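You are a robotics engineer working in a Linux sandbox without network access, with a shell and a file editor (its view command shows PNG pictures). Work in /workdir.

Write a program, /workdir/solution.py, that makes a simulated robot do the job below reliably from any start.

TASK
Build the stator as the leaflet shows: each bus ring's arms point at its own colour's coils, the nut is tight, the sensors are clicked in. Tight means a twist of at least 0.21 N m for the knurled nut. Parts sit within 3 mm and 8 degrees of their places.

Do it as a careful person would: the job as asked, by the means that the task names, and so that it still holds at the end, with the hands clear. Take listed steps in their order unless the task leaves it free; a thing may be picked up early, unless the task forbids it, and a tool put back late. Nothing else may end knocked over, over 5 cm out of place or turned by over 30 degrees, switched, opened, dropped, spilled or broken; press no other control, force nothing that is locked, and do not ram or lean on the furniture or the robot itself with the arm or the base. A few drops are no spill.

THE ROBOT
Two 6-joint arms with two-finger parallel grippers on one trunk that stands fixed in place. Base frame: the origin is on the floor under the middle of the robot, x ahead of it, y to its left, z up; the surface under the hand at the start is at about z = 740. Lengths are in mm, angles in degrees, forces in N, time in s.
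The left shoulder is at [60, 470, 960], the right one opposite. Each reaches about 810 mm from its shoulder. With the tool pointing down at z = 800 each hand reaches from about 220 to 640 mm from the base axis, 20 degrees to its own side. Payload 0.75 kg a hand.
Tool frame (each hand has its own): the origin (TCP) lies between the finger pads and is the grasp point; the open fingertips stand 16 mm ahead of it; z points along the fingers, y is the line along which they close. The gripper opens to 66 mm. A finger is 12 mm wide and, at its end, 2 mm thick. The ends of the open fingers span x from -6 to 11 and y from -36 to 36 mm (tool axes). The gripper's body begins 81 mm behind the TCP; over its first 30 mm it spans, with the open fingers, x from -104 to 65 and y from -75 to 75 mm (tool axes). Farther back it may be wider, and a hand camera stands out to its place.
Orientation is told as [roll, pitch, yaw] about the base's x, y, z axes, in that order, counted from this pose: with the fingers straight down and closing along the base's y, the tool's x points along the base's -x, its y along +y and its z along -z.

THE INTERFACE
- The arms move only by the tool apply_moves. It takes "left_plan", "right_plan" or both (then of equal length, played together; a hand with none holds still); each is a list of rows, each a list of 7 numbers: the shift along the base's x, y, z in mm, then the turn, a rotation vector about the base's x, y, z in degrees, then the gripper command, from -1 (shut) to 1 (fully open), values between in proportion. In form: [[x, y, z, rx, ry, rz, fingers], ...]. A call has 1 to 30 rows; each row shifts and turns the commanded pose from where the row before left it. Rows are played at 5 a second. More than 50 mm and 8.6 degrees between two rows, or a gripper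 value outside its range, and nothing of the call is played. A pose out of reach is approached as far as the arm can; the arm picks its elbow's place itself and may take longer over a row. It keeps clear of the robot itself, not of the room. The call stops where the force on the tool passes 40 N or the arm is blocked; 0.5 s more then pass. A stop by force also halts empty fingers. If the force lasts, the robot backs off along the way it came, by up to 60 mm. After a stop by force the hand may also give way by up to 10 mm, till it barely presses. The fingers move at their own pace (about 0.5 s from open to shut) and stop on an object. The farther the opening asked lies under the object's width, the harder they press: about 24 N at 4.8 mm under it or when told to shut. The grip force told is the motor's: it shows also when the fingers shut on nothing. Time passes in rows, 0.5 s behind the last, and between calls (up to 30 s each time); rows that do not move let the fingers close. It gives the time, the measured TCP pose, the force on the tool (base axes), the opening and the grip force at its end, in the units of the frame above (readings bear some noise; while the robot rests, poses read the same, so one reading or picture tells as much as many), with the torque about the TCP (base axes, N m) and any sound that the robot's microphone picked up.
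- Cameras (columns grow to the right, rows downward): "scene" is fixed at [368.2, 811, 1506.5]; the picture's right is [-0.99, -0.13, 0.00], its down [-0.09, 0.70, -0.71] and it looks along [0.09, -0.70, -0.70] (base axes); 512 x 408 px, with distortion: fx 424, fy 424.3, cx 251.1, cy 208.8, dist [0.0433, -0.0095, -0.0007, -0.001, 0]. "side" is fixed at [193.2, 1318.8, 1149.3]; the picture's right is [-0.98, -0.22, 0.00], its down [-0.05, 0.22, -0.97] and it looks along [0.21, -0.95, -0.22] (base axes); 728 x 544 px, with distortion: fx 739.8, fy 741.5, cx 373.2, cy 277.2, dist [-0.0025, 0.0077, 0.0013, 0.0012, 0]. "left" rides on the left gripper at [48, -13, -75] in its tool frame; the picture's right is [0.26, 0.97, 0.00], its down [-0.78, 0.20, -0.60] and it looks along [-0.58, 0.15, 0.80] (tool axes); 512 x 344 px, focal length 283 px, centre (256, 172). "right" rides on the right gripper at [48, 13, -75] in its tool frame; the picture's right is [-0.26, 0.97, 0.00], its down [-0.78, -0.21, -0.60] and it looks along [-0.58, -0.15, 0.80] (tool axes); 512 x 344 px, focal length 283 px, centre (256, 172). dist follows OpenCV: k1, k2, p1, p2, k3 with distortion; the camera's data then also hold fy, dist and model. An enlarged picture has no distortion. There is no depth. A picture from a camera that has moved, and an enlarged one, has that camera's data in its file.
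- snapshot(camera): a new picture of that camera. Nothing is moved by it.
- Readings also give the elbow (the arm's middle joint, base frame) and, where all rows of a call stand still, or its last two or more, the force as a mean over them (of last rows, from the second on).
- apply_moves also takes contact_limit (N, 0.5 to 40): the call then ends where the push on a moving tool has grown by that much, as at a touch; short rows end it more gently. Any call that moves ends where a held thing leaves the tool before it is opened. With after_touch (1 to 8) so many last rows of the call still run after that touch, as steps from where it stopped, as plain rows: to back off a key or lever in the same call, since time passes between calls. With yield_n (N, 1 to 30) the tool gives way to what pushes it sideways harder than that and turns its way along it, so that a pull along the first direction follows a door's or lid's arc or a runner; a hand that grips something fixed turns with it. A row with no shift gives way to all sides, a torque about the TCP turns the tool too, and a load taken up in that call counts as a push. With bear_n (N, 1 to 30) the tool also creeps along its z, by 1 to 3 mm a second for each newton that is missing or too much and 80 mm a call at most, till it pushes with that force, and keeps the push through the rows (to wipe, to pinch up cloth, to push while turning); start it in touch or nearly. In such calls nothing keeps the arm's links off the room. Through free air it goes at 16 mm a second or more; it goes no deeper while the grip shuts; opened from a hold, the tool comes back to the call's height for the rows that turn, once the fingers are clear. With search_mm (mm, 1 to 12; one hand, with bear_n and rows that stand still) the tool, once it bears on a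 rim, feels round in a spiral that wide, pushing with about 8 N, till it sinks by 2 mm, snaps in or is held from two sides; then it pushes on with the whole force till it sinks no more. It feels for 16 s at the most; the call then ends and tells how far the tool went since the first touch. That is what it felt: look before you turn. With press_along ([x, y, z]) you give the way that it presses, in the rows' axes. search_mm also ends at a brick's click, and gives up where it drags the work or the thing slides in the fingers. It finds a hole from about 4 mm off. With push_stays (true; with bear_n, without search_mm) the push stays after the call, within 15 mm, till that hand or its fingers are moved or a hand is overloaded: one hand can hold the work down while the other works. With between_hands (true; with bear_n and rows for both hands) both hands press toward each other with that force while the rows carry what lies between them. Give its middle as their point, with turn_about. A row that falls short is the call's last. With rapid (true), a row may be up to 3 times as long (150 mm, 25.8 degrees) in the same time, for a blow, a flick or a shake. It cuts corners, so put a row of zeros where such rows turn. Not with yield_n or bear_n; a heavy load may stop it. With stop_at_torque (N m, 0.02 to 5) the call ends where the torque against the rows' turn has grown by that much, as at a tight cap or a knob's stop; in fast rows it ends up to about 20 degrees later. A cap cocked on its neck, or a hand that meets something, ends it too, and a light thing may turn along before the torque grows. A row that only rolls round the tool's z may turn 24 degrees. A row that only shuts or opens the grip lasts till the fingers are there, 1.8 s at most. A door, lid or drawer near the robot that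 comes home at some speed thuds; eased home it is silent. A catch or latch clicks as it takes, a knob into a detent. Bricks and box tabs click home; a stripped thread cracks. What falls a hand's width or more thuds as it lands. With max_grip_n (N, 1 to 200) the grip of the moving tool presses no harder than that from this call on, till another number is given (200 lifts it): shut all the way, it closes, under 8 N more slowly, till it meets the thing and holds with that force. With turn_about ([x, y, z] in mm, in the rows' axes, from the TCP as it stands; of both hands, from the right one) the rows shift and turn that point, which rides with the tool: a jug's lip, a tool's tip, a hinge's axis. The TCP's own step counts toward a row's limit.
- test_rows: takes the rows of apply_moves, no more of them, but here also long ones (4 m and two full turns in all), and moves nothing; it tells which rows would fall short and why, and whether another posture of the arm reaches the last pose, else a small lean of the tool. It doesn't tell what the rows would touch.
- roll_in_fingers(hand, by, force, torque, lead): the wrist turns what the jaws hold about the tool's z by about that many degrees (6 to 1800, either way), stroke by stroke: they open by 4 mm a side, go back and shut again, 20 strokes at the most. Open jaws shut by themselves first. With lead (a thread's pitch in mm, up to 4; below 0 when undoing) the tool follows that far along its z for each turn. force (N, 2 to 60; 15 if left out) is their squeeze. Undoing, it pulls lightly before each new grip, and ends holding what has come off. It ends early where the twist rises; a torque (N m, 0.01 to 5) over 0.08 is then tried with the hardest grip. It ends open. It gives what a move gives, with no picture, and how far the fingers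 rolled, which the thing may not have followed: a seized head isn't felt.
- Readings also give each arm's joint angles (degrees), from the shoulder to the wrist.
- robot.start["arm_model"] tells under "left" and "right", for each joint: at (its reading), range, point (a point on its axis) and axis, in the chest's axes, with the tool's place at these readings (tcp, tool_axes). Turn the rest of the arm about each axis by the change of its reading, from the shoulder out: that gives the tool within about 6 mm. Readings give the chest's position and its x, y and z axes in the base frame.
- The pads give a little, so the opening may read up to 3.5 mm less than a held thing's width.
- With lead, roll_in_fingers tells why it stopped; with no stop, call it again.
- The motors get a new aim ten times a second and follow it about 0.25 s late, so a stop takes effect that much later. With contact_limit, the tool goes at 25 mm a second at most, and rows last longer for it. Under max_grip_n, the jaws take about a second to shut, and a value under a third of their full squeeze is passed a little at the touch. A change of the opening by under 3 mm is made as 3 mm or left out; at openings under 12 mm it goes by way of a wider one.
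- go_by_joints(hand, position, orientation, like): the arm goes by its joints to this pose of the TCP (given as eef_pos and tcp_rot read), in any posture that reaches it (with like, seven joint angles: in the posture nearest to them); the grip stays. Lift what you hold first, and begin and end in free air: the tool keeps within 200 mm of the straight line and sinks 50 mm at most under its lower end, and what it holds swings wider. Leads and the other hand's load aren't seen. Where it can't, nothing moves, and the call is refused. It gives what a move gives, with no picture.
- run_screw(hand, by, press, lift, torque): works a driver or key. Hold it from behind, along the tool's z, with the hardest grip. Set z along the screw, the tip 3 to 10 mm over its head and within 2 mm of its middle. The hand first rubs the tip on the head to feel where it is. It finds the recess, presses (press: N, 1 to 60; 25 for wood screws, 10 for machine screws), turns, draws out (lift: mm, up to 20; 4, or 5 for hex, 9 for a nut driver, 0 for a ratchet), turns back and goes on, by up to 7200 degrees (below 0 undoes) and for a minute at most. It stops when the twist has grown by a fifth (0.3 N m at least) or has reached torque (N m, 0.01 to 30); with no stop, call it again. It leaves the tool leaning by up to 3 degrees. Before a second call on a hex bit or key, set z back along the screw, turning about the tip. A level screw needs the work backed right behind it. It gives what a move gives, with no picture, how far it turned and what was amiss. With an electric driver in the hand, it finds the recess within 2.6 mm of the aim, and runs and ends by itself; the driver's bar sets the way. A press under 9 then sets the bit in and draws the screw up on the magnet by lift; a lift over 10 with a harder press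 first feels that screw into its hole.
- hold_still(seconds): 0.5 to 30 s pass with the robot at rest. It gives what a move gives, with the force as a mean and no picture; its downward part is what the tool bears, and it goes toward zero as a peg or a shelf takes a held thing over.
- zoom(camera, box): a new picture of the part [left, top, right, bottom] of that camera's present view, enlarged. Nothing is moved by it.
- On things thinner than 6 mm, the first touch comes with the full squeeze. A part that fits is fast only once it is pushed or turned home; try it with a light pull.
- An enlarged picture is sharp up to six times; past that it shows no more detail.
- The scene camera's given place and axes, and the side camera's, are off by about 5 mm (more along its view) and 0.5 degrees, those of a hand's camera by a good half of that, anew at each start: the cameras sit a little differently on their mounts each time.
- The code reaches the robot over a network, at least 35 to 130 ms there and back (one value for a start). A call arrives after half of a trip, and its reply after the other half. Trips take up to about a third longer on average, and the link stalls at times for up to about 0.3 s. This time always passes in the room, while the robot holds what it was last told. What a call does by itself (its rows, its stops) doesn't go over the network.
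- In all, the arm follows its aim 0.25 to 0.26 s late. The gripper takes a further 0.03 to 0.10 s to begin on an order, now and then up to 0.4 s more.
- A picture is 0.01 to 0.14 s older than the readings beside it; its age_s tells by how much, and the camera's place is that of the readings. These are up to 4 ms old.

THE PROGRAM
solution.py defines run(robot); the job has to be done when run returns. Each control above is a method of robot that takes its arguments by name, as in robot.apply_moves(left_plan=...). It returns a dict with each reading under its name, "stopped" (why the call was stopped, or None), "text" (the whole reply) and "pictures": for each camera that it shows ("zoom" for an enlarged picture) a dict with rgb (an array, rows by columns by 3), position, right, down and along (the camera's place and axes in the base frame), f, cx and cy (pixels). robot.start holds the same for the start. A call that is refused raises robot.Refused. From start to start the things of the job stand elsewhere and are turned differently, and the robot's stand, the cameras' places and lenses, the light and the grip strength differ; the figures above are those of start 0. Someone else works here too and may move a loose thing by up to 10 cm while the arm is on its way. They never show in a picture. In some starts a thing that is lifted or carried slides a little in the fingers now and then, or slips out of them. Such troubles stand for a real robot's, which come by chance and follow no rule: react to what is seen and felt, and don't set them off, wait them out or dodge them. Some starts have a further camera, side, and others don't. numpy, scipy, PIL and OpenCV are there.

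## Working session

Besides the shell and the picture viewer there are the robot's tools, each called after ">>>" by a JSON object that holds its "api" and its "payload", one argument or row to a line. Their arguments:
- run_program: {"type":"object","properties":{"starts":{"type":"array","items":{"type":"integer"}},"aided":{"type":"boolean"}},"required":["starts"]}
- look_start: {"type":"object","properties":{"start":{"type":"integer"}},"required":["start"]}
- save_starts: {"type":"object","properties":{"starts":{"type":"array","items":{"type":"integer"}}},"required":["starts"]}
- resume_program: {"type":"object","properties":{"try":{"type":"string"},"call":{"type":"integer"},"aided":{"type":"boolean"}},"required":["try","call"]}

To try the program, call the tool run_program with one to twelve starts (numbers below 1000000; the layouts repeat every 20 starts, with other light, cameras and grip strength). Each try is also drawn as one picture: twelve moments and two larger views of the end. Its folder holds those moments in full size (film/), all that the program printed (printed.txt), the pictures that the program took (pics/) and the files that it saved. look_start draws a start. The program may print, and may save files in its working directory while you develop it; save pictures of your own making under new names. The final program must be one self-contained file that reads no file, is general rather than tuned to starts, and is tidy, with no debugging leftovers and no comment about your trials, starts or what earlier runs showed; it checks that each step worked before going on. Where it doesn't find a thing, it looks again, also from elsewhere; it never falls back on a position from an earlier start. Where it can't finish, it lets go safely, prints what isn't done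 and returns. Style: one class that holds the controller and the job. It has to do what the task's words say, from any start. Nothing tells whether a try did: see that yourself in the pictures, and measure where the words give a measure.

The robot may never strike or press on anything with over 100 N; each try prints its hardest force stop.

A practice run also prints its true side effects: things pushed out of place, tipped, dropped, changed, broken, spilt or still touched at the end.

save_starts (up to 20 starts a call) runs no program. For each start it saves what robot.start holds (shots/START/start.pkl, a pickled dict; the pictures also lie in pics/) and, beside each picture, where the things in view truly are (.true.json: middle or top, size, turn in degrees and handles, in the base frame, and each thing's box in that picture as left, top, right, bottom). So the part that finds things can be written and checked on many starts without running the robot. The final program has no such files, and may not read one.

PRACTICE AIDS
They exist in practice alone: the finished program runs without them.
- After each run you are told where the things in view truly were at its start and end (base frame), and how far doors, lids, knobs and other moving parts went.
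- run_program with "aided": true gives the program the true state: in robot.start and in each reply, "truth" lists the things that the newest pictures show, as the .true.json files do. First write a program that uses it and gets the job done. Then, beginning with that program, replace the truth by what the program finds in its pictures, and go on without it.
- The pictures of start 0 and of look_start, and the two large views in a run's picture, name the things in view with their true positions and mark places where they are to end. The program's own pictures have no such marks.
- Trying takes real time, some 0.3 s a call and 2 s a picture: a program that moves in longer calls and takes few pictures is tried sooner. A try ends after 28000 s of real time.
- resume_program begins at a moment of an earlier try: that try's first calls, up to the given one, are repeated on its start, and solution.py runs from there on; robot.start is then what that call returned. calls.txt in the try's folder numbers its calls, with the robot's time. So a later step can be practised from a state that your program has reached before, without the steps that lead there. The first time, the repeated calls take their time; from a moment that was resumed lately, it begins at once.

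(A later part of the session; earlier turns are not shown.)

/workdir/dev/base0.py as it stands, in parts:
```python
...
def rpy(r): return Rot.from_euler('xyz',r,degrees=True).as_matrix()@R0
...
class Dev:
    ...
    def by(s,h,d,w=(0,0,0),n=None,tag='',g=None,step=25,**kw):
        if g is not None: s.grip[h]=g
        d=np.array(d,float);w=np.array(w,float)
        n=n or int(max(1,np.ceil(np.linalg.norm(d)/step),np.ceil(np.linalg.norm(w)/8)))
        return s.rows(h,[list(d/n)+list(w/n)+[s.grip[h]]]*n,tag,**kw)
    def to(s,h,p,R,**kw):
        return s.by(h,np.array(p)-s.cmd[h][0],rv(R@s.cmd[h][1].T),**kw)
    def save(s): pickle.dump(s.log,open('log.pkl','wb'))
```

```bash
cd /workdir; cut -c1-175 runs/005_start1/printed.txt | head -88; ls runs/005_start1 runs/005_start1/pics
```

```text
{'name': 'stator back iron', 'centre': [430.0, 140.0, 789.0], 'size': [184.0, 220.0, 98.0], 'yaw': -90.0, 'tilt': 0, 'foot_top_z': [740.0, 837.0]}
go 2.0 [427.5 163.8 901.3] [0.1, 0.4, -0.1] e [-2.5  3.8  1.3] [ 0.1  0.4 -0.1] q [39.7, 28.4, 0.0, 80.0, 0.2, 72.0, 39.5] F [-7.9, 7.4, 0.1] 66.0 
ax01 2.8 [428.6 162.9 901.1] [0.0, 0.3, -0.1] e [-2.9  2.9  1.1] [ 0.   0.3 -0.1] q [39.7, 28.6, 0.0, 79.7, 0.2, 72.0, 39.5] F [-9.0, 7.9, -0.5] 66.0 
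ax01 3.6 [429.9 162.1 900.5] [0.0, 0.2, -0.3] e [-3.1  2.1  0.5] [ 0.   0.2 -0.3] q [39.7, 28.8, 0.0, 79.4, 0.2, 72.0, 39.3] F [-8.6, 6.6, -0.9] 66.0 
ax01 4.4 [431.6 162.1 900.4] [-0.1, 0.1, -0.3] e [-2.9  2.1  0.4] [-0.1  0.1 -0.3] q [39.6, 29.0, 0.0, 79.1, 0.2, 72.0, 39.2] F [-7.8, 5.8, -1.3] 66.0 
ax01 5.2 [432.9 161.8 900.4] [-0.2, 0.1, -0.3] e [-3.1  1.8  0.4] [-0.2  0.1 -0.3] q [39.5, 29.2, 0.0, 78.8, 0.2, 72.0, 39.1] F [-8.6, 7.1, -0.4] 66.0 
ax01 6.0 [434.6 160.8 900.6] [-0.2, 0.1, -0.3] e [-2.9  0.8  0.6] [-0.2  0.1 -0.3] q [39.4, 29.5, 0.0, 78.2, 0.2, 72.3, 39.1] F [-9.8, 6.9, -0.4] 66.0 
ax01 6.8 [436.  161.3 901.1] [-0.2, 0.1, -0.2] e [-3.   1.3  1.1] [-0.2  0.1 -0.2] q [39.3, 29.7, 0.0, 77.9, 0.2, 72.4, 39.0] F [-8.5, 6.8, -1.8] 66.0 
ax0-1 7.5 [436.4 161.1 901.5] [-0.1, 0.1, -0.3] e [-1.1  1.1  1.5] [-0.1  0.1 -0.3] q [39.3, 29.8, 0.0, 77.7, 0.2, 72.6, 38.9] F [-4.3, 4.1, 0.1] 66.0 
ax0-1 8.3 [436.4 161.1 901.3] [-0.1, 0.1, -0.3] e [0.4 1.1 1.3] [-0.1  0.1 -0.3] q [39.3, 29.8, 0.0, 77.7, 0.2, 72.6, 38.9] F [5.3, -2.6, 2.3] 66.0 
ax0-1 9.1 [435.4 161.4 900. ] [-0.1, 0.2, -0.2] e [0.9 1.4 0. ] [-0.1  0.2 -0.2] q [39.3, 29.8, 0.0, 77.9, 0.2, 72.5, 39.0] F [5.7, -3.7, 1.4] 66.0 
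ax0-1 9.9 [433.2 161.3 897.6] [0.1, 0.4, -0.3] e [ 0.2  1.3 -2.4] [ 0.1  0.4 -0.3] q [39.5, 29.8, 0.0, 78.4, 0.2, 72.2, 39.1] F [7.0, -5.9, 0.4] 66.0 
ax0-1 10.7 [432.6 161.  897.4] [0.1, 0.4, -0.2] e [ 1.1  1.  -2.6] [ 0.1  0.4 -0.2] q [39.6, 29.8, 0.0, 78.5, 0.2, 72.2, 39.2] F [7.8, -6.0, 2.0] 66.0 
ax0-1 11.5 [429.5 161.9 893.3] [0.4, 0.8, -0.2] e [-0.5  1.9 -6.7] [ 0.4  0.8 -0.2] q [39.8, 29.7, 0.0, 79.3, 0.2, 71.9, 39.4] F [9.5, -6.9, -0.8] 66.0 
ax0-1 12.3 [428.  161.7 891.7] [0.5, 0.9, -0.2] e [-0.5  1.7 -8.3] [ 0.5  0.9 -0.2] q [39.9, 29.7, 0.0, 79.6, 0.2, 71.7, 39.5] F [10.2, -7.9, -1.3] 66.0 
ax0-1 13.1 [426.3 162.6 890.9] [0.6, 1.0, -0.2] e [-0.7  2.6 -9.1] [ 0.6  1.  -0.2] q [39.9, 29.5, 0.0, 80.2, 0.2, 71.5, 39.6] F [11.2, -9.4, -1.0] 66.0 
ax0-1 13.8 [425.2 161.4 891.8] [0.5, 0.9, -0.2] e [-0.3  1.4 -8.2] [ 0.5  0.9 -0.2] q [40.1, 29.4, 0.0, 80.2, 0.2, 71.4, 39.8] F [10.6, -9.0, -1.7] 66.0 
ax0-1 14.7 [424.5 161.8 891.5] [0.6, 1.0, -0.2] e [ 0.5  1.8 -8.5] [ 0.6  1.  -0.2] q [40.1, 29.3, 0.0, 80.4, 0.2, 71.4, 39.8] F [10.7, -8.6, -2.2] 66.0 
ax0-1 15.4 [422.6 162.1 891.1] [0.6, 1.0, -0.2] e [ 0.1  2.1 -8.9] [ 0.6  1.  -0.2] q [40.3, 29.0, 0.0, 80.9, 0.2, 71.2, 39.9] F [10.5, -8.6, -0.9] 66.0 
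ax0-1 16.2 [420.8 162.  891.6] [0.6, 1.0, -0.2] e [-0.2  2.  -8.4] [ 0.6  1.  -0.2] q [40.4, 28.8, 0.0, 81.3, 0.2, 71.1, 40.1] F [10.7, -8.8, -1.9] 66.0 
ax01 17.0 [420.8 162.1 891.7] [0.6, 1.0, -0.2] e [-1.7  2.1 -8.3] [ 0.6  1.  -0.2] q [40.4, 28.7, 0.0, 81.3, 0.2, 71.1, 40.1] F [6.2, -6.1, -1.7] 66.0 
ax01 17.8 [420.8 162.1 891.8] [0.6, 0.9, -0.2] e [-3.2  2.1 -8.2] [ 0.6  0.9 -0.2] q [40.4, 28.7, 0.0, 81.3, 0.2, 71.1, 40.1] F [-1.6, 1.0, -3.0] 66.0 
ax01 18.6 [422.  162.1 893.1] [0.5, 0.8, -0.2] e [-3.5  2.1 -6.9] [ 0.5  0.8 -0.2] q [40.3, 28.7, 0.0, 81.1, 0.2, 71.1, 40.0] F [-3.6, 2.1, -3.8] 66.0 
ax01 19.4 [423.8 161.5 895.1] [0.3, 0.6, -0.2] e [-3.2  1.5 -4.9] [ 0.3  0.6 -0.2] q [40.2, 28.7, 0.0, 80.7, 0.2, 71.3, 39.9] F [-4.9, 3.9, -2.0] 66.0 
ax01 20.2 [425.6 162.  896.5] [0.2, 0.5, -0.2] e [-2.9  2.  -3.5] [ 0.2  0.5 -0.2] q [40.0, 28.7, 0.0, 80.4, 0.2, 71.4, 39.7] F [-5.4, 5.4, -2.2] 66.0 
ax01 20.9 [426.8 161.3 898.5] [0.0, 0.3, -0.3] e [-3.2  1.3 -1.5] [ 0.   0.3 -0.3] q [40.0, 28.7, 0.0, 80.0, 0.2, 71.5, 39.6] F [-7.7, 6.1, -2.2] 66.0 
ax11 21.7 [427.6 161.6 898.6] [0.0, 0.3, -0.2] e [-2.4  0.1 -1.4] [ 0.   0.3 -0.2] q [39.9, 28.7, 0.0, 80.0, 0.2, 71.6, 39.5] F [0.9, -1.8, 0.2] 66.0 
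ax11 22.5 [428.4 162.7 898.7] [0.0, 0.3, -0.3] e [-1.6 -0.3 -1.3] [ 0.   0.3 -0.3] q [39.7, 28.7, 0.0, 80.0, 0.2, 71.6, 39.4] F [4.9, -4.2, 1.3] 66.0 
ax11 23.3 [428.7 164.9 897.4] [0.1, 0.4, -0.2] e [-1.3  0.4 -2.6] [ 0.1  0.4 -0.2] q [39.5, 28.7, 0.0, 80.2, 0.2, 71.5, 39.2] F [6.5, -6.2, 1.5] 66.0 
ax11 24.1 [429.4 165.7 897.1] [0.1, 0.4, -0.2] e [-0.6 -0.3 -2.9] [ 0.1  0.4 -0.2] q [39.4, 28.7, 0.0, 80.3, 0.2, 71.4, 39.0] F [6.5, -5.1, 0.4] 66.0 
ax11 24.9 [428.4 167.4 895.5] [0.3, 0.6, -0.3] e [-1.6 -0.1 -4.5] [ 0.3  0.6 -0.3] q [39.3, 28.7, 0.0, 80.7, 0.2, 71.4, 39.0] F [8.0, -6.8, 0.7] 66.0 
ax11 25.7 [428.5 168.7 894.3] [0.3, 0.7, -0.3] e [-1.5 -0.3 -5.7] [ 0.3  0.7 -0.3] q [39.2, 28.7, 0.0, 80.9, 0.2, 71.2, 38.8] F [7.8, -7.3, -0.7] 66.0 
ax1-1 26.5 [428.5 168.7 894.3] [0.3, 0.7, -0.2] e [-1.5  1.2 -5.7] [ 0.3  0.7 -0.2] q [39.2, 28.7, 0.0, 80.9, 0.2, 71.2, 38.8] F [1.7, -0.6, -1.4] 66.0 
ax1-1 27.2 [428.5 168.7 894.5] [0.3, 0.7, -0.2] e [-1.5  2.7 -5.5] [ 0.3  0.7 -0.2] q [39.2, 28.6, 0.0, 80.9, 0.2, 71.2, 38.8] F [-1.2, 0.5, -2.8] 66.0 
ax1-1 28.0 [428.4 168.  895.1] [0.3, 0.6, -0.2] e [-1.6  3.5 -4.9] [ 0.3  0.6 -0.2] q [39.3, 28.6, 0.0, 80.8, 0.2, 71.2, 38.9] F [-4.0, 4.1, -2.6] 66.0 
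ax1-1 28.8 [428.1 165.7 896.8] [0.2, 0.5, -0.3] e [-1.9  2.7 -3.2] [ 0.2  0.5 -0.3] q [39.5, 28.6, 0.0, 80.5, 0.2, 71.4, 39.1] F [-4.9, 5.5, -2.6] 66.0 
ax1-1 29.6 [428.7 164.6 898.2] [0.1, 0.4, -0.2] e [-1.3  3.1 -1.8] [ 0.1  0.4 -0.2] q [39.5, 28.6, 0.0, 80.2, 0.2, 71.5, 39.2] F [-7.1, 5.6, -2.2] 66.0 
ax1-1 30.4 [429.3 163.9 899.7] [0.0, 0.2, -0.2] e [-0.7  3.9 -0.3] [ 0.   0.2 -0.2] q [39.6, 28.6, 0.0, 79.9, 0.2, 71.7, 39.2] F [-7.5, 6.9, -1.6] 66.0 
ax1-1 31.2 [429.2 162.4 900.4] [-0.1, 0.1, -0.2] e [-0.8  3.9  0.4] [-0.1  0.1 -0.2] q [39.7, 28.7, 0.0, 79.7, 0.2, 71.7, 39.4] F [-8.1, 6.3, -1.0] 66.0 
ax1-1 32.0 [428.6 160.6 901. ] [-0.1, 0.1, -0.2] e [-1.4  3.6  1. ] [-0.1  0.1 -0.2] q [39.9, 28.7, 0.0, 79.5, 0.2, 71.8, 39.6] F [-8.0, 7.3, -0.9] 66.0 
ax1-1 32.8 [429.3 158.7 900.9] [-0.2, 0.1, -0.2] e [-0.7  3.2  0.9] [-0.2  0.1 -0.2] q [40.0, 29.0, 0.0, 79.0, 0.2, 72.0, 39.7] F [-9.3, 7.6, -1.1] 66.0 
ax1-1 33.5 [429.3 157.1 901.4] [-0.2, 0.1, -0.2] e [-0.7  3.1  1.4] [-0.2  0.1 -0.2] q [40.2, 29.2, 0.0, 78.7, 0.2, 72.1, 39.9] F [-8.1, 6.9, -1.0] 66.0 
ax1-1 34.3 [429.1 155.  901.2] [-0.2, 0.1, -0.2] e [-0.9  2.5  1.2] [-0.2  0.1 -0.2] q [40.4, 29.4, 0.0, 78.3, 0.2, 72.3, 40.1] F [-9.1, 7.8, -1.7] 66.0 
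ax1-1 35.1 [428.6 154.1 901.2] [-0.2, 0.1, -0.2] e [-1.4  3.1  1.2] [-0.2  0.1 -0.2] q [40.5, 29.5, 0.0, 78.1, 0.2, 72.3, 40.2] F [-9.6, 8.0, -0.5] 66.0 
ax11 35.9 [428.7 154.  901.2] [-0.2, 0.1, -0.2] e [-1.3  1.5  1.2] [-0.2  0.1 -0.2] q [40.5, 29.5, 0.0, 78.1, 0.2, 72.3, 40.2] F [-2.6, 2.6, 0.0] 66.0 
ax11 36.7 [428.7 154.  901.2] [-0.2, 0.1, -0.2] e [-1.3 -0.   1.2] [-0.2  0.1 -0.2] q [40.5, 29.5, 0.0, 78.1, 0.2, 72.3, 40.2] F [-1.2, 1.0, 1.6] 66.0 
ax11 37.5 [429.2 155.1 900.9] [-0.1, 0.1, -0.2] e [-0.8 -0.4  0.9] [-0.1  0.1 -0.2] q [40.4, 29.5, 0.0, 78.2, 0.2, 72.3, 40.1] F [5.5, -4.5, 2.3] 66.0 
ax11 38.3 [428.5 156.  899. ] [0.0, 0.2, -0.2] e [-1.5 -1.  -1. ] [ 0.   0.2 -0.2] q [40.4, 29.5, 0.0, 78.6, 0.2, 72.1, 40.0] F [5.6, -5.0, 1.2] 66.0 
ax11 39.1 [428.9 157.6 898.3] [0.0, 0.3, -0.2] e [-1.1 -0.9 -1.7] [ 0.   0.3 -0.2] q [40.2, 29.5, 0.0, 78.7, 0.2, 72.1, 39.9] F [6.0, -5.8, 1.6] 66.0 
ax11 39.9 [428.4 159.2 896.3] [0.2, 0.5, -0.2] e [-1.6 -0.8 -3.7] [ 0.2  0.5 -0.2] q [40.1, 29.5, 0.0, 79.1, 0.2, 71.9, 39.7] F [8.5, -6.3, 0.9] 66.0 
ax21 40.6 [428.4 159.4 896.3] [0.2, 0.5, -0.2] e [-1.6 -0.6 -5.2] [ 0.2  0.5 -0.2] q [40.0, 29.5, 0.0, 79.1, 0.2, 71.9, 39.7] F [5.3, -4.6, -0.1] 66.0 
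ax21 41.4 [428.3 159.5 896.4] [0.2, 0.5, -0.2] e [-1.7 -0.5 -6.6] [ 0.2  0.5 -0.2] q [40.0, 29.5, 0.0, 79.2, 0.2, 72.0, 39.7] F [3.6, -3.8, -1.4] 66.0 
ax21 42.2 [427.7 160.3 896.5] [0.4, 0.7, -0.2] e [-2.3  0.3 -8. ] [ 0.4  0.7 -0.2] q [40.0, 29.4, 0.0, 79.2, 0.2, 72.3, 39.7] F [2.5, -3.6, -2.8] 66.0 
ax21 43.0 [426.7 161.1 897.1] [0.6, 1.0, -0.2] e [-3.3  1.1 -8.9] [ 0.6  1.  -0.2] q [40.0, 29.4, 0.0, 79.1, 0.2, 72.6, 39.7] F [0.0, -0.7, -4.4] 66.0 
ax21 43.8 [426.8 161.1 897.3] [0.6, 1.0, -0.2] e [ -3.2   1.1 -10.2] [ 0.6  1.  -0.2] q [40.0, 29.4, 0.0, 79.1, 0.2, 72.7, 39.7] F [0.0, -1.3, -5.3] 66.0 
ax21 44.6 [426.7 161.6 897.6] [0.7, 1.1, -0.2] e [ -3.3   1.6 -11.4] [ 0.7  1.1 -0.2] q [40.0, 29.4, 0.0, 79.1, 0.2, 72.9, 39.6] F [1.5, -1.8, -4.2] 66.0 
ax2-1 45.4 [426.7 161.6 897.8] [0.7, 1.1, -0.2] e [-3.3  1.6 -9.7] [ 0.7  1.1 -0.2] q [40.0, 29.4, 0.0, 79.1, 0.2, 72.9, 39.6] F [4.0, -3.8, -3.7] 66.0 
ax2-1 46.2 [427.  161.4 898. ] [0.6, 1.0, -0.2] e [-3.   1.4 -8. ] [ 0.6  1.  -0.2] q [40.0, 29.3, 0.0, 79.1, 0.2, 72.8, 39.6] F [6.3, -4.7, -1.6] 66.0 
ax2-1 47.0 [427.2 161.3 898. ] [0.5, 0.9, -0.2] e [-2.8  1.3 -6.5] [ 0.5  0.9 -0.2] q [40.0, 29.3, 0.0, 79.1, 0.2, 72.7, 39.6] F [3.9, -4.5, -1.8] 66.0 
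ax2-1 47.8 [428.3 160.6 897.9] [0.3, 0.6, -0.2] e [-1.7  0.6 -5.1] [ 0.3  0.6 -0.2] q [40.0, 29.3, 0.0, 79.1, 0.2, 72.3, 39.6] F [7.1, -5.5, 0.9] 66.0 
ax2-1 48.5 [428.8 160.2 897.9] [0.2, 0.5, -0.2] e [-1.2  0.2 -3.6] [ 0.2  0.5 -0.2] q [40.0, 29.3, 0.0, 79.1, 0.2, 72.1, 39.6] F [4.8, -4.7, 0.5] 66.0 
ax2-1 49.3 [428.8 159.7 897.7] [0.1, 0.4, -0.2] e [-1.2 -0.3 -2.3] [ 0.1  0.4 -0.2] q [40.0, 29.3, 0.0, 79.2, 0.2, 71.9, 39.6] F [6.3, -5.6, 0.3] 66.0 
ax2-1 50.1 [429.2 159.3 897.3] [0.0, 0.2, -0.2] e [-0.8 -0.7 -1.2] [ 0.   0.2 -0.2] q [40.0, 29.3, 0.0, 79.2, 0.2, 71.7, 39.6] F [5.1, -2.9, 1.3] 66.0 
ax2-1 50.9 [428.8 160.2 895.8] [0.1, 0.3, -0.2] e [-1.2  0.2 -1.2] [ 0.1  0.3 -0.2] q [40.0, 29.3, 0.0, 79.6, 0.2, 71.5, 39.6] F [6.1, -4.2, 1.0] 66.0 
ax2-1 51.7 [429.1 160.  895.5] [0.0, 0.2, -0.2] e [-0.9 -0.   0. ] [ 0.   0.2 -0.2] q [40.0, 29.3, 0.0, 79.6, 0.2, 71.3, 39.6] F [4.0, -2.8, 2.2] 66.0 
ax2-1 52.5 [429.  159.8 894.8] [-0.1, 0.1, -0.2] e [-1.  -0.2  0.8] [-0.1  0.1 -0.2] q [40.0, 29.3, 0.0, 79.8, 0.2, 71.0, 39.6] F [3.6, -3.4, 2.9] 66.0 
ax2-1 53.3 [429.4 159.5 894.5] [-0.2, 0.0, -0.2] e [-0.6 -0.5  2. ] [-0.2  0.  -0.2] q [40.0, 29.3, 0.0, 79.8, 0.2, 70.8, 39.6] F [3.6, -2.4, 2.4] 66.0 
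ax2-1 54.1 [429.  159.8 892.6] [-0.3, -0.1, -0.2] e [-1.  -0.2  1.6] [-0.3 -0.1 -0.2] q [40.0, 29.3, 0.0, 80.2, 0.2, 70.4, 39.6] F [3.5, -3.4, 1.9] 66.0 
ax21 54.9 [429.  159.8 892.5] [-0.3, 0.0, -0.2] e [-1.  -0.2  0. ] [-0.3  0.  -0.2] q [40.0, 29.3, 0.0, 80.2, 0.2, 70.4, 39.6] F [-0.8, 0.2, -0.4] 66.0 
ax21 55.6 [428.7 160.1 892.4] [-0.2, 0.0, -0.2] e [-1.3  0.1 -1.6] [-0.2  0.  -0.2] q [40.0, 29.3, 0.0, 80.2, 0.2, 70.5, 39.6] F [2.9, -2.0, -0.8] 66.0 
ax21 56.4 [427.9 160.7 892.8] [0.0, 0.3, -0.2] e [-2.1  0.7 -2.7] [ 0.   0.3 -0.2] q [40.0, 29.3, 0.0, 80.2, 0.2, 70.7, 39.6] F [-3.1, 2.0, -1.6] 66.0 
ax21 57.2 [427.4 161.6 892.8] [0.2, 0.5, -0.2] e [-2.6  1.6 -4.2] [ 0.2  0.5 -0.2] q [40.0, 29.3, 0.0, 80.2, 0.2, 71.1, 39.6] F [-4.4, 4.4, -1.9] 66.0 
ax21 58.0 [427.1 161.9 893.3] [0.3, 0.6, -0.2] e [-2.9  1.9 -5.2] [ 0.3  0.6 -0.2] q [40.0, 29.3, 0.0, 80.1, 0.2, 71.3, 39.6] F [-4.7, 3.5, -1.8] 66.0 
ax21 58.8 [427.2 161.5 893.3] [0.3, 0.7, -0.2] e [-2.8  1.5 -6.7] [ 0.3  0.7 -0.2] q [40.0, 29.3, 0.0, 80.0, 0.2, 71.4, 39.6] F [-1.1, 1.2, -3.0] 66.0 
hold 62.4 [427.1 161.6 894.1] [0.3, 0.6, -0.2] e [-2.9  1.6 -5.9] [ 0.3  0.6 -0.2] q [40.0, 29.3, 0.0, 80.0, 0.2, 71.5, 39.6] F [0.0, -0.1, -3.0] 66.0 
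wall 29.193803071975708
go 63.4 [444.3 144.9 871.7] [0.1, 0.4, -0.2] e [-3.7  4.9  1.7] [ 0.1  0.4 -0.2] q [40.2, 35.2, 0.0, 74.1, 0.2, 71.1, 39.8] F [-7.3, 7.0, 0.3] 66.0 
down 65.4 [448.3 141.2 812.7] [-0.4, -0.3, -0.2] e [0.3 1.2 4.7] [-0.4 -0.3 -0.2] q [40.2, 40.5, 0.0, 76.6, 0.2, 62.4, 39.8] F [1.5, -1.5, 4.1] 66.0 
shut 67.2 [446.6 136.6 812.1] [-0.9, -0.5, -0.2] e [-1.4 -3.4  4.1] [-0.9 -0.5 -0.2] q [40.6, 40.6, 0.0, 76.6, 0.5, 61.9, 40.1] F [7.5, -7.1, 6.6] 22.8 
up 68.1 [446.5 136.6 812.2] [-0.9, -0.5, -0.2] e [-1.5 -3.4 -1.8] [-0.9 -0.5 -0.2] q [40.6, 40.6, 0.0, 76.6, 0.5, 61.9, 40.1] F [4.3, -5.2, -1.4] 22.8 
up 68.9 [446.3 136.7 812.3] [-0.9, -0.4, -0.2] e [-1.7 -3.3 -7.7] [-0.9 -0.4 -0.2] q [40.6, 40.6, 0.0, 76.6, 0.5, 62.0, 40.1] F [6.2, -6.4, -11.4] 22.8 
up 69.7 [445.5 137.8 812.7] [-0.6, -0.2, -0.2] e [ -2.5  -2.2 -13.3] [-0.6 -0.2 -0.2] q [40.6, 40.6, 0.0, 76.6, 0.4, 62.4, 40.2] F [9.1, -8.0, -18.4] 22.8 
up 70.5 [444.1 139.5 813.6] [-0.1, 0.5, 0.0] e [ -3.9  -0.5 -18.4] [-0.1  0.5  0. ] q [40.6, 40.5, 0.0, 76.4, 0.4, 63.4, 40.3] F [10.1, -9.3, -19.8] 23.0 
up 71.2 [442.6 140.1 815.4] [0.2, 1.0, 0.0] e [ -5.4   0.1 -22.6] [ 0.2  1.  -0. ] q [40.6, 40.5, 0.0, 76.1, 0.6, 64.3, 40.3] F [8.4, -8.6, -22.9] 22.8 
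up 72.0 [432.  140.4 818.7] [1.6, 3.0, -0.6] e [-16.    0.4 -25.3] [ 1.6  3.  -0.6] q [41.2, 40.3, 0.0, 76.0, 0.8, 67.2, 40.2] F [1.4, -4.6, -14.4] 1.7 
dn 73.5 [432.6 139.9 817.6] [0.6, 1.8, -0.1] e [-15.4  -0.1   9.6] [ 0.6  1.8 -0.1] q [41.2, 39.5, 0.0, 77.5, 0.8, 64.8, 40.7] F [-17.4, 10.7, 25.6] 1.7 
drag 74.3 [431.6 139.9 816.6] [-0.4, 0.6, -0.1] e [-6.4 -0.1  8.6] [-0.4  0.6 -0.1] q [41.3, 38.4, 0.0, 79.7, 0.8, 62.0, 40.8] F [-6.4, 3.5, 17.5] 1.2 
drag 75.1 [430.7 139.6 815.9] [-1.0, -0.7, -0.3] e [ 2.7 -0.4  7.9] [-1.  -0.7 -0.3] q [41.6, 37.6, 0.0, 81.5, 0.4, 59.7, 41.1] F [6.4, -5.7, 10.7] 0.5 
runs/005_start1:
calls.txt
film
film.png
log.pkl
pics
printed.txt
solution.py

runs/005_start1/pics:
000_left.json
000_left.png
000_right.json
000_right.png
000_scene.json
000_scene.png
000_side.json
000_side.png
088_left.json
088_left.png
090_left.json
090_left.png
098_zoom.json
098_zoom.png
```

```bash
cd /workdir; python3 -c "
import cv2,numpy as np
d='runs/005_start1/pics/'
a=cv2.imread(d+'088_left.png');b=cv2.imread(d+'090_left.png');c=cv2.imread(d+'098_zoom.png')
ab=np.vstack([a,b]); c=cv2.resize(c,(int(c.shape[1]*688/c.shape[0]),688))
cv2.imwrite('tmp/v.png',np.hstack([ab,c]))"
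```

```text
(no output)
```

View /workdir/tmp/v.png

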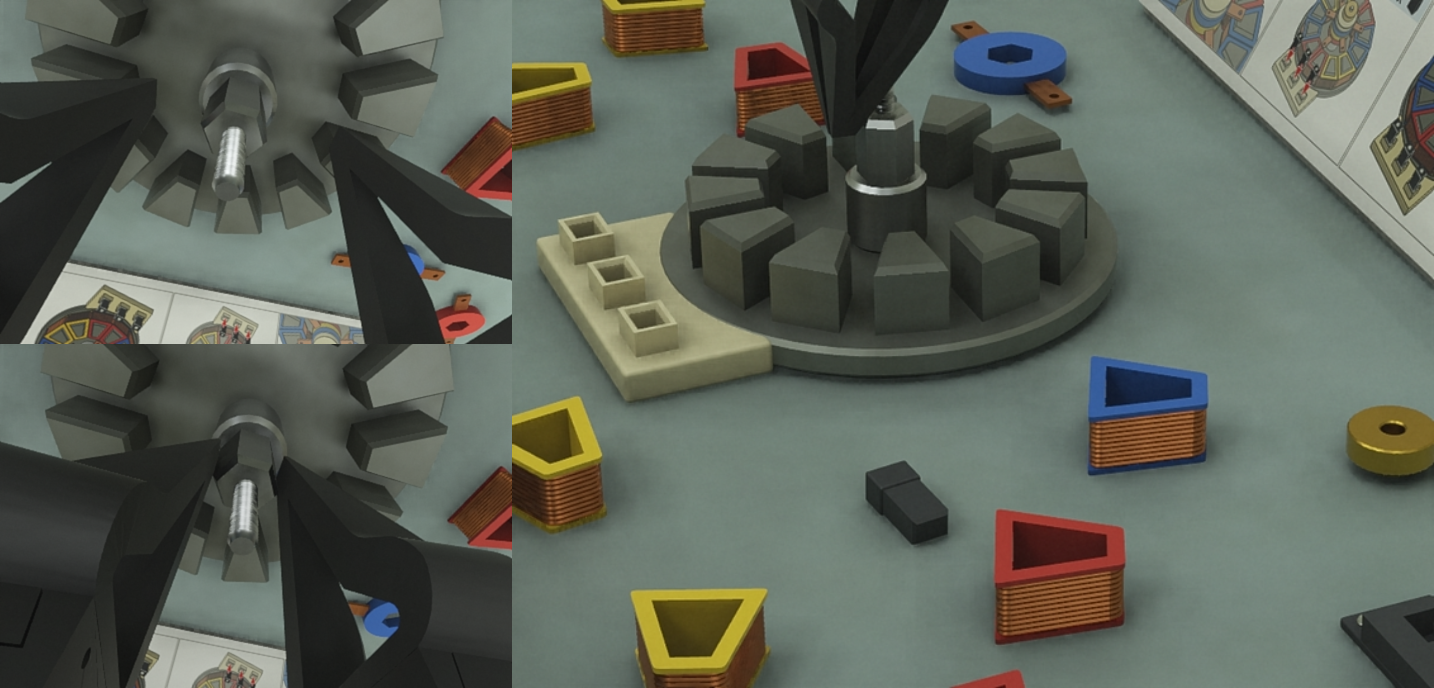

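```bash
cd /workdir; cat >> dev/base0.py <<'E'
def proj(c,P):
    v=np.array(P,float)-c['position']; z=v@c['along']
    return np.array([c['cx']+c['f']*(v@c['right'])/z,c['cy']+c['f']*(v@c['down'])/z]),z
def zoom_at(robot,cam,P,size):
    c=robot.start['pictures'][cam]; (u,v),z=proj(c,P); H,W=c['rgb'].shape[:2]
    w=max(size*c['f']/z,W/6)/2; h=w*H/W
    u=np.clip(u,w,W-w); v=np.clip(v,h,H-h)
    return robot.zoom(camera=cam,box=[float(u-w),float(v-h),float(u+w),float(v+h)])
E
cat dev/base0.py > solution.py; cat >> solution.py <<'E'
def run(robot):
    D=Dev(robot); h='left'
    for cam in('side','scene'):
        zoom_at(robot,cam,[430,140,780],260)
        zoom_at(robot,cam,[483,-19,752],100)
        zoom_at(robot,cam,[566,302,744],100)
    for p,r in [([400,140,930],[0,0,0]),([400,140,880],[0,10,0]),([340,140,860],[0,0,0]),([330,140,810],[0,0,0]),([330,140,880],[0,0,0]),([448,200,880],[0,0,-45]),([448,200,880],[0,0,-90]),([500,160,880],[0,0,-135]),([500,160,880],[0,0,-180]),([500,160,880],[0,0,-90]),([440,90,880],[0,0,0]),([440,90,880],[0,0,60]),([440,90,880],[0,0,120]),([440,90,880],[0,0,60])]:
        D.to(h,p,rpy(r),tag='view'); robot.snapshot(camera='left')
    D.to(h,[448,140,880],rpy([0,0,80]),tag='go')
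    D.by(h,[0,0,-100],tag='down',step=10)
    robot.snapshot(camera='left')
    D.by(h,[0,0,0],g=-1,n=4,tag='shut')
    robot.snapshot(camera='left')
    for i in range(8):
        D.by(h,[-9,2,0],tag='drag')
    D.by(h,[0,0,0],g=1,n=4,tag='open')
    D.by(h,[0,0,100],tag='up')
    D.save()
E
```

```text
(no output)
```

>>> {"api": "run_program", "payload": {
  "starts": [1]
}}

```text
start 1: the program ran to its end; ended at 43 s after 49 calls; force stops 0; side effects: none; picture: runs/006_start1/film.png
truly, at the start (base frame, mm): stator back iron middle [430.0, 140.0, 789.0], turned -90.0 degrees; red coil middle [451.0, 304.0, 752.0], turned 176.0 degrees; red coil middle [413.0, -99.0, 752.0], turned 67.0 degrees; yellow coil middle [354.0, 330.0, 752.0], turned 83.0 degrees; yellow coil middle [290.0, -97.0, 752.0], turned -22.0 degrees; blue coil middle [435.0, 495.0, 752.0], turned 55.0 degrees; blue coil middle [324.0, -268.0, 752.0], turned 160.0 degrees; red coil middle [288.0, 402.0, 752.0], turned -139.0 degrees; red coil middle [348.0, -172.0, 752.0], turned -104.0 degrees; yellow coil middle [424.0, 402.0, 752.0], turned -88.0 degrees; yellow coil middle [277.0, 31.0, 752.0], turned 10.0 degrees; blue coil middle [384.0, 575.0, 752.0], turned 112.0 degrees; blue coil middle [483.0, -19.0, 752.0], turned 64.0 degrees; red bus ring middle [626.0, 419.0, 744.0], turned 120.0 degrees; yellow bus ring middle [662.0, 560.0, 744.0], turned 168.0 degrees; blue bus ring middle [566.0, 302.0, 744.0], turned -176.0 degrees
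truly, at the end (base frame, mm): stator back iron middle [387.0, 168.0, 789.0], turned -81.0 degrees; red coil middle [451.0, 304.0, 752.0], turned 176.0 degrees; red coil middle [413.0, -99.0, 752.0], turned 67.0 degrees; yellow coil middle [354.0, 330.0, 752.0], turned 83.0 degrees; yellow coil middle [290.0, -97.0, 752.0], turned -22.0 degrees; blue coil middle [435.0, 495.0, 752.0], turned 55.0 degrees; blue coil middle [324.0, -268.0, 752.0], turned 160.0 degrees; red coil middle [288.0, 402.0, 752.0], turned -139.0 degrees; red coil middle [348.0, -172.0, 752.0], turned -104.0 degrees; yellow coil middle [424.0, 402.0, 752.0], turned -88.0 degrees; yellow coil middle [277.0, 31.0, 752.0], turned 10.0 degrees; blue coil middle [384.0, 575.0, 752.0], turned 112.0 degrees; blue coil middle [483.0, -19.0, 752.0], turned 64.0 degrees; red bus ring middle [626.0, 419.0, 744.0], turned 120.0 degrees; yellow bus ring middle [662.0, 560.0, 744.0], turned 168.0 degrees; blue bus ring middle [566.0, 302.0, 744.0], turned -176.0 degrees
 
view 23.1 [437.9  92.8 870.1] [1.2, -0.9, 59.8] e [-2.1  2.8 -9.9] [ 1.4  0.6 -0.2] q [45.1, 42.7, 0.0, 60.9, -0.6, 77.8, 105.0] F [-2.0, 2.1, -3.0] 66.0 
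view 25.4 [438.3  92.1 878. ] [-0.6, -1.9, 119.9] e [-1.7  2.1 -2. ] [ 1.9  0.4 -0.1] q [45.4, 42.7, 0.0, 59.4, -1.1, 79.6, 165.4] F [-4.3, 4.9, 0.7] 66.0 
view 27.6 [439.5  91.3 872.7] [0.6, -1.4, 60.3] e [-0.5  1.3 -7.3] [ 1.5 -0.2  0.3] q [45.4, 42.7, 0.0, 60.4, -1.2, 77.9, 105.9] F [5.0, -5.9, -0.4] 66.0 
go 28.9 [445.1 140.9 868.1] [1.0, -1.8, 79.8] e [ -2.9   0.9 -11.9] [ 1.9  0.7 -0.2] q [40.9, 37.1, 0.0, 71.4, -1.0, 73.2, 121.0] F [12.3, -9.5, -1.6] 66.0 
down 31.5 [446.8 139.  783.7] [-0.5, -0.8, 79.9] e [-1.2 -1.   3.7] [ 0.7 -0.6 -0.1] q [40.9, 43.8, 0.0, 76.7, -1.0, 59.5, 121.3] F [1.0, -1.3, 3.2] 66.0 
shut 33.2 [447.8 138.9 783.4] [-0.6, -0.8, 79.8] e [-0.2 -1.1  3.4] [ 0.7 -0.7 -0.2] q [40.9, 43.8, 0.0, 76.6, -1.2, 59.4, 121.2] F [-6.8, 5.3, 3.8] 31.4 
drag 34.1 [447.6 139.1 783.3] [-1.4, -0.4, 79.6] e [ 8.6 -2.9  3.3] [ 0.1 -1.4 -0.4] q [40.9, 43.2, 0.0, 77.8, -1.2, 57.9, 121.1] F [17.4, -13.3, 0.6] 31.4 
drag 34.9 [445.7 140.4 783.2] [-2.5, 0.2, 79.8] e [15.7 -3.6  3.2] [-0.6 -2.4 -0.2] q [40.9, 42.1, 0.0, 80.0, -1.3, 55.6, 121.3] F [28.8, -21.4, 0.4] 31.7 
drag 35.6 [441.3 145.1 783.2] [-2.9, 0.3, 80.5] e [20.3 -0.9  3.2] [-0.8 -2.8  0.5] q [40.9, 40.8, 0.0, 82.6, -1.5, 53.9, 122.3] F [27.7, -19.9, 0.3] 31.7 
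drag 36.5 [434.6 150.7 783.4] [-2.9, 0.2, 81.7] e [22.6  2.7  3.4] [-0.7 -2.8  1.7] q [41.0, 39.5, 0.0, 85.2, -1.7, 52.7, 123.7] F [29.9, -17.5, -0.8] 31.7 
drag 37.3 [428.8 155.2 783.6] [-3.0, 0.2, 82.5] e [25.8  5.2  3.6] [-0.7 -2.9  2.5] q [41.1, 38.3, 0.0, 87.6, -1.9, 51.6, 124.6] F [29.0, -18.0, -4.4] 31.7 
drag 38.1 [422.6 159.9 783.7] [-3.1, 0.2, 83.0] e [28.6  7.9  3.7] [-0.7 -3.   3. ] q [41.2, 37.0, 0.0, 90.0, -2.0, 50.3, 125.4] F [27.3, -18.5, -2.7] 31.7 
drag 38.9 [415.9 164.3 783.7] [-3.1, 0.1, 83.4] e [30.9 10.3  3.7] [-0.5 -3.1  3.4] q [41.4, 35.8, 0.0, 92.3, -2.2, 49.2, 126.1] F [29.6, -15.7, -0.6] 31.7 
drag 39.7 [408.5 168.7 783.7] [-3.1, 0.0, 83.9] e [32.5 12.7  3.7] [-0.4 -3.1  3.9] q [41.6, 34.6, 0.0, 94.6, -2.3, 48.2, 126.9] F [32.4, -15.6, -5.2] 31.7 
open 41.3 [398.9 169.2 781.7] [-2.2, -0.7, 82.2] e [22.9 13.2  1.7] [ 0.4 -2.3  2.2] q [42.3, 34.4, 0.0, 95.6, -2.3, 48.6, 126.0] F [18.9, -6.8, -6.7] 63.4 
up 42.7 [371.6 158.2 870.5] [0.9, -1.9, 79.7] e [-4.4  2.2 -9.5] [ 2.   0.6 -0.3] q [45.5, 24.8, 0.0, 92.4, -1.1, 64.5, 125.6] F [-0.4, -0.4, -5.1] 65.8
```

```bash
cd /workdir; cat > tmp/mt.py <<'E'
import sys,cv2,numpy as np,glob
def mont(fs,cols,out,w=None,label=True):
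    ims=[]
    for f in fs:
        im=cv2.imread(f) if isinstance(f,str) else f.copy()
        if w: im=cv2.resize(im,(w,int(round(im.shape[0]*w/im.shape[1]))),interpolation=cv2.INTER_AREA if w<im.shape[1] else cv2.INTER_CUBIC)
        if label and isinstance(f,str): cv2.putText(im,f.split('/')[-1][:-4],(3,14),0,0.5,(0,255,255),1)
        ims.append(im)
    H=max(i.shape[0] for i in ims);W=max(i.shape[1] for i in ims)
    ims=[cv2.copyMakeBorder(i,0,H-i.shape[0],0,W-i.shape[1],0) for i in ims]
    while len(ims)%cols: ims.append(np.zeros_like(ims[0]))
    cv2.imwrite(out,np.vstack([np.hstack(ims[i:i+cols]) for i in range(0,len(ims),cols)]))
if __name__=='__main__':
    mont(sys.argv[3:],int(sys.argv[1]),'tmp/v.png',int(sys.argv[2]) or None)
E
python3 tmp/mt.py 4 0 $(ls runs/006_start1/pics/*left.png | tail -16)
```

```text
(no output)
```

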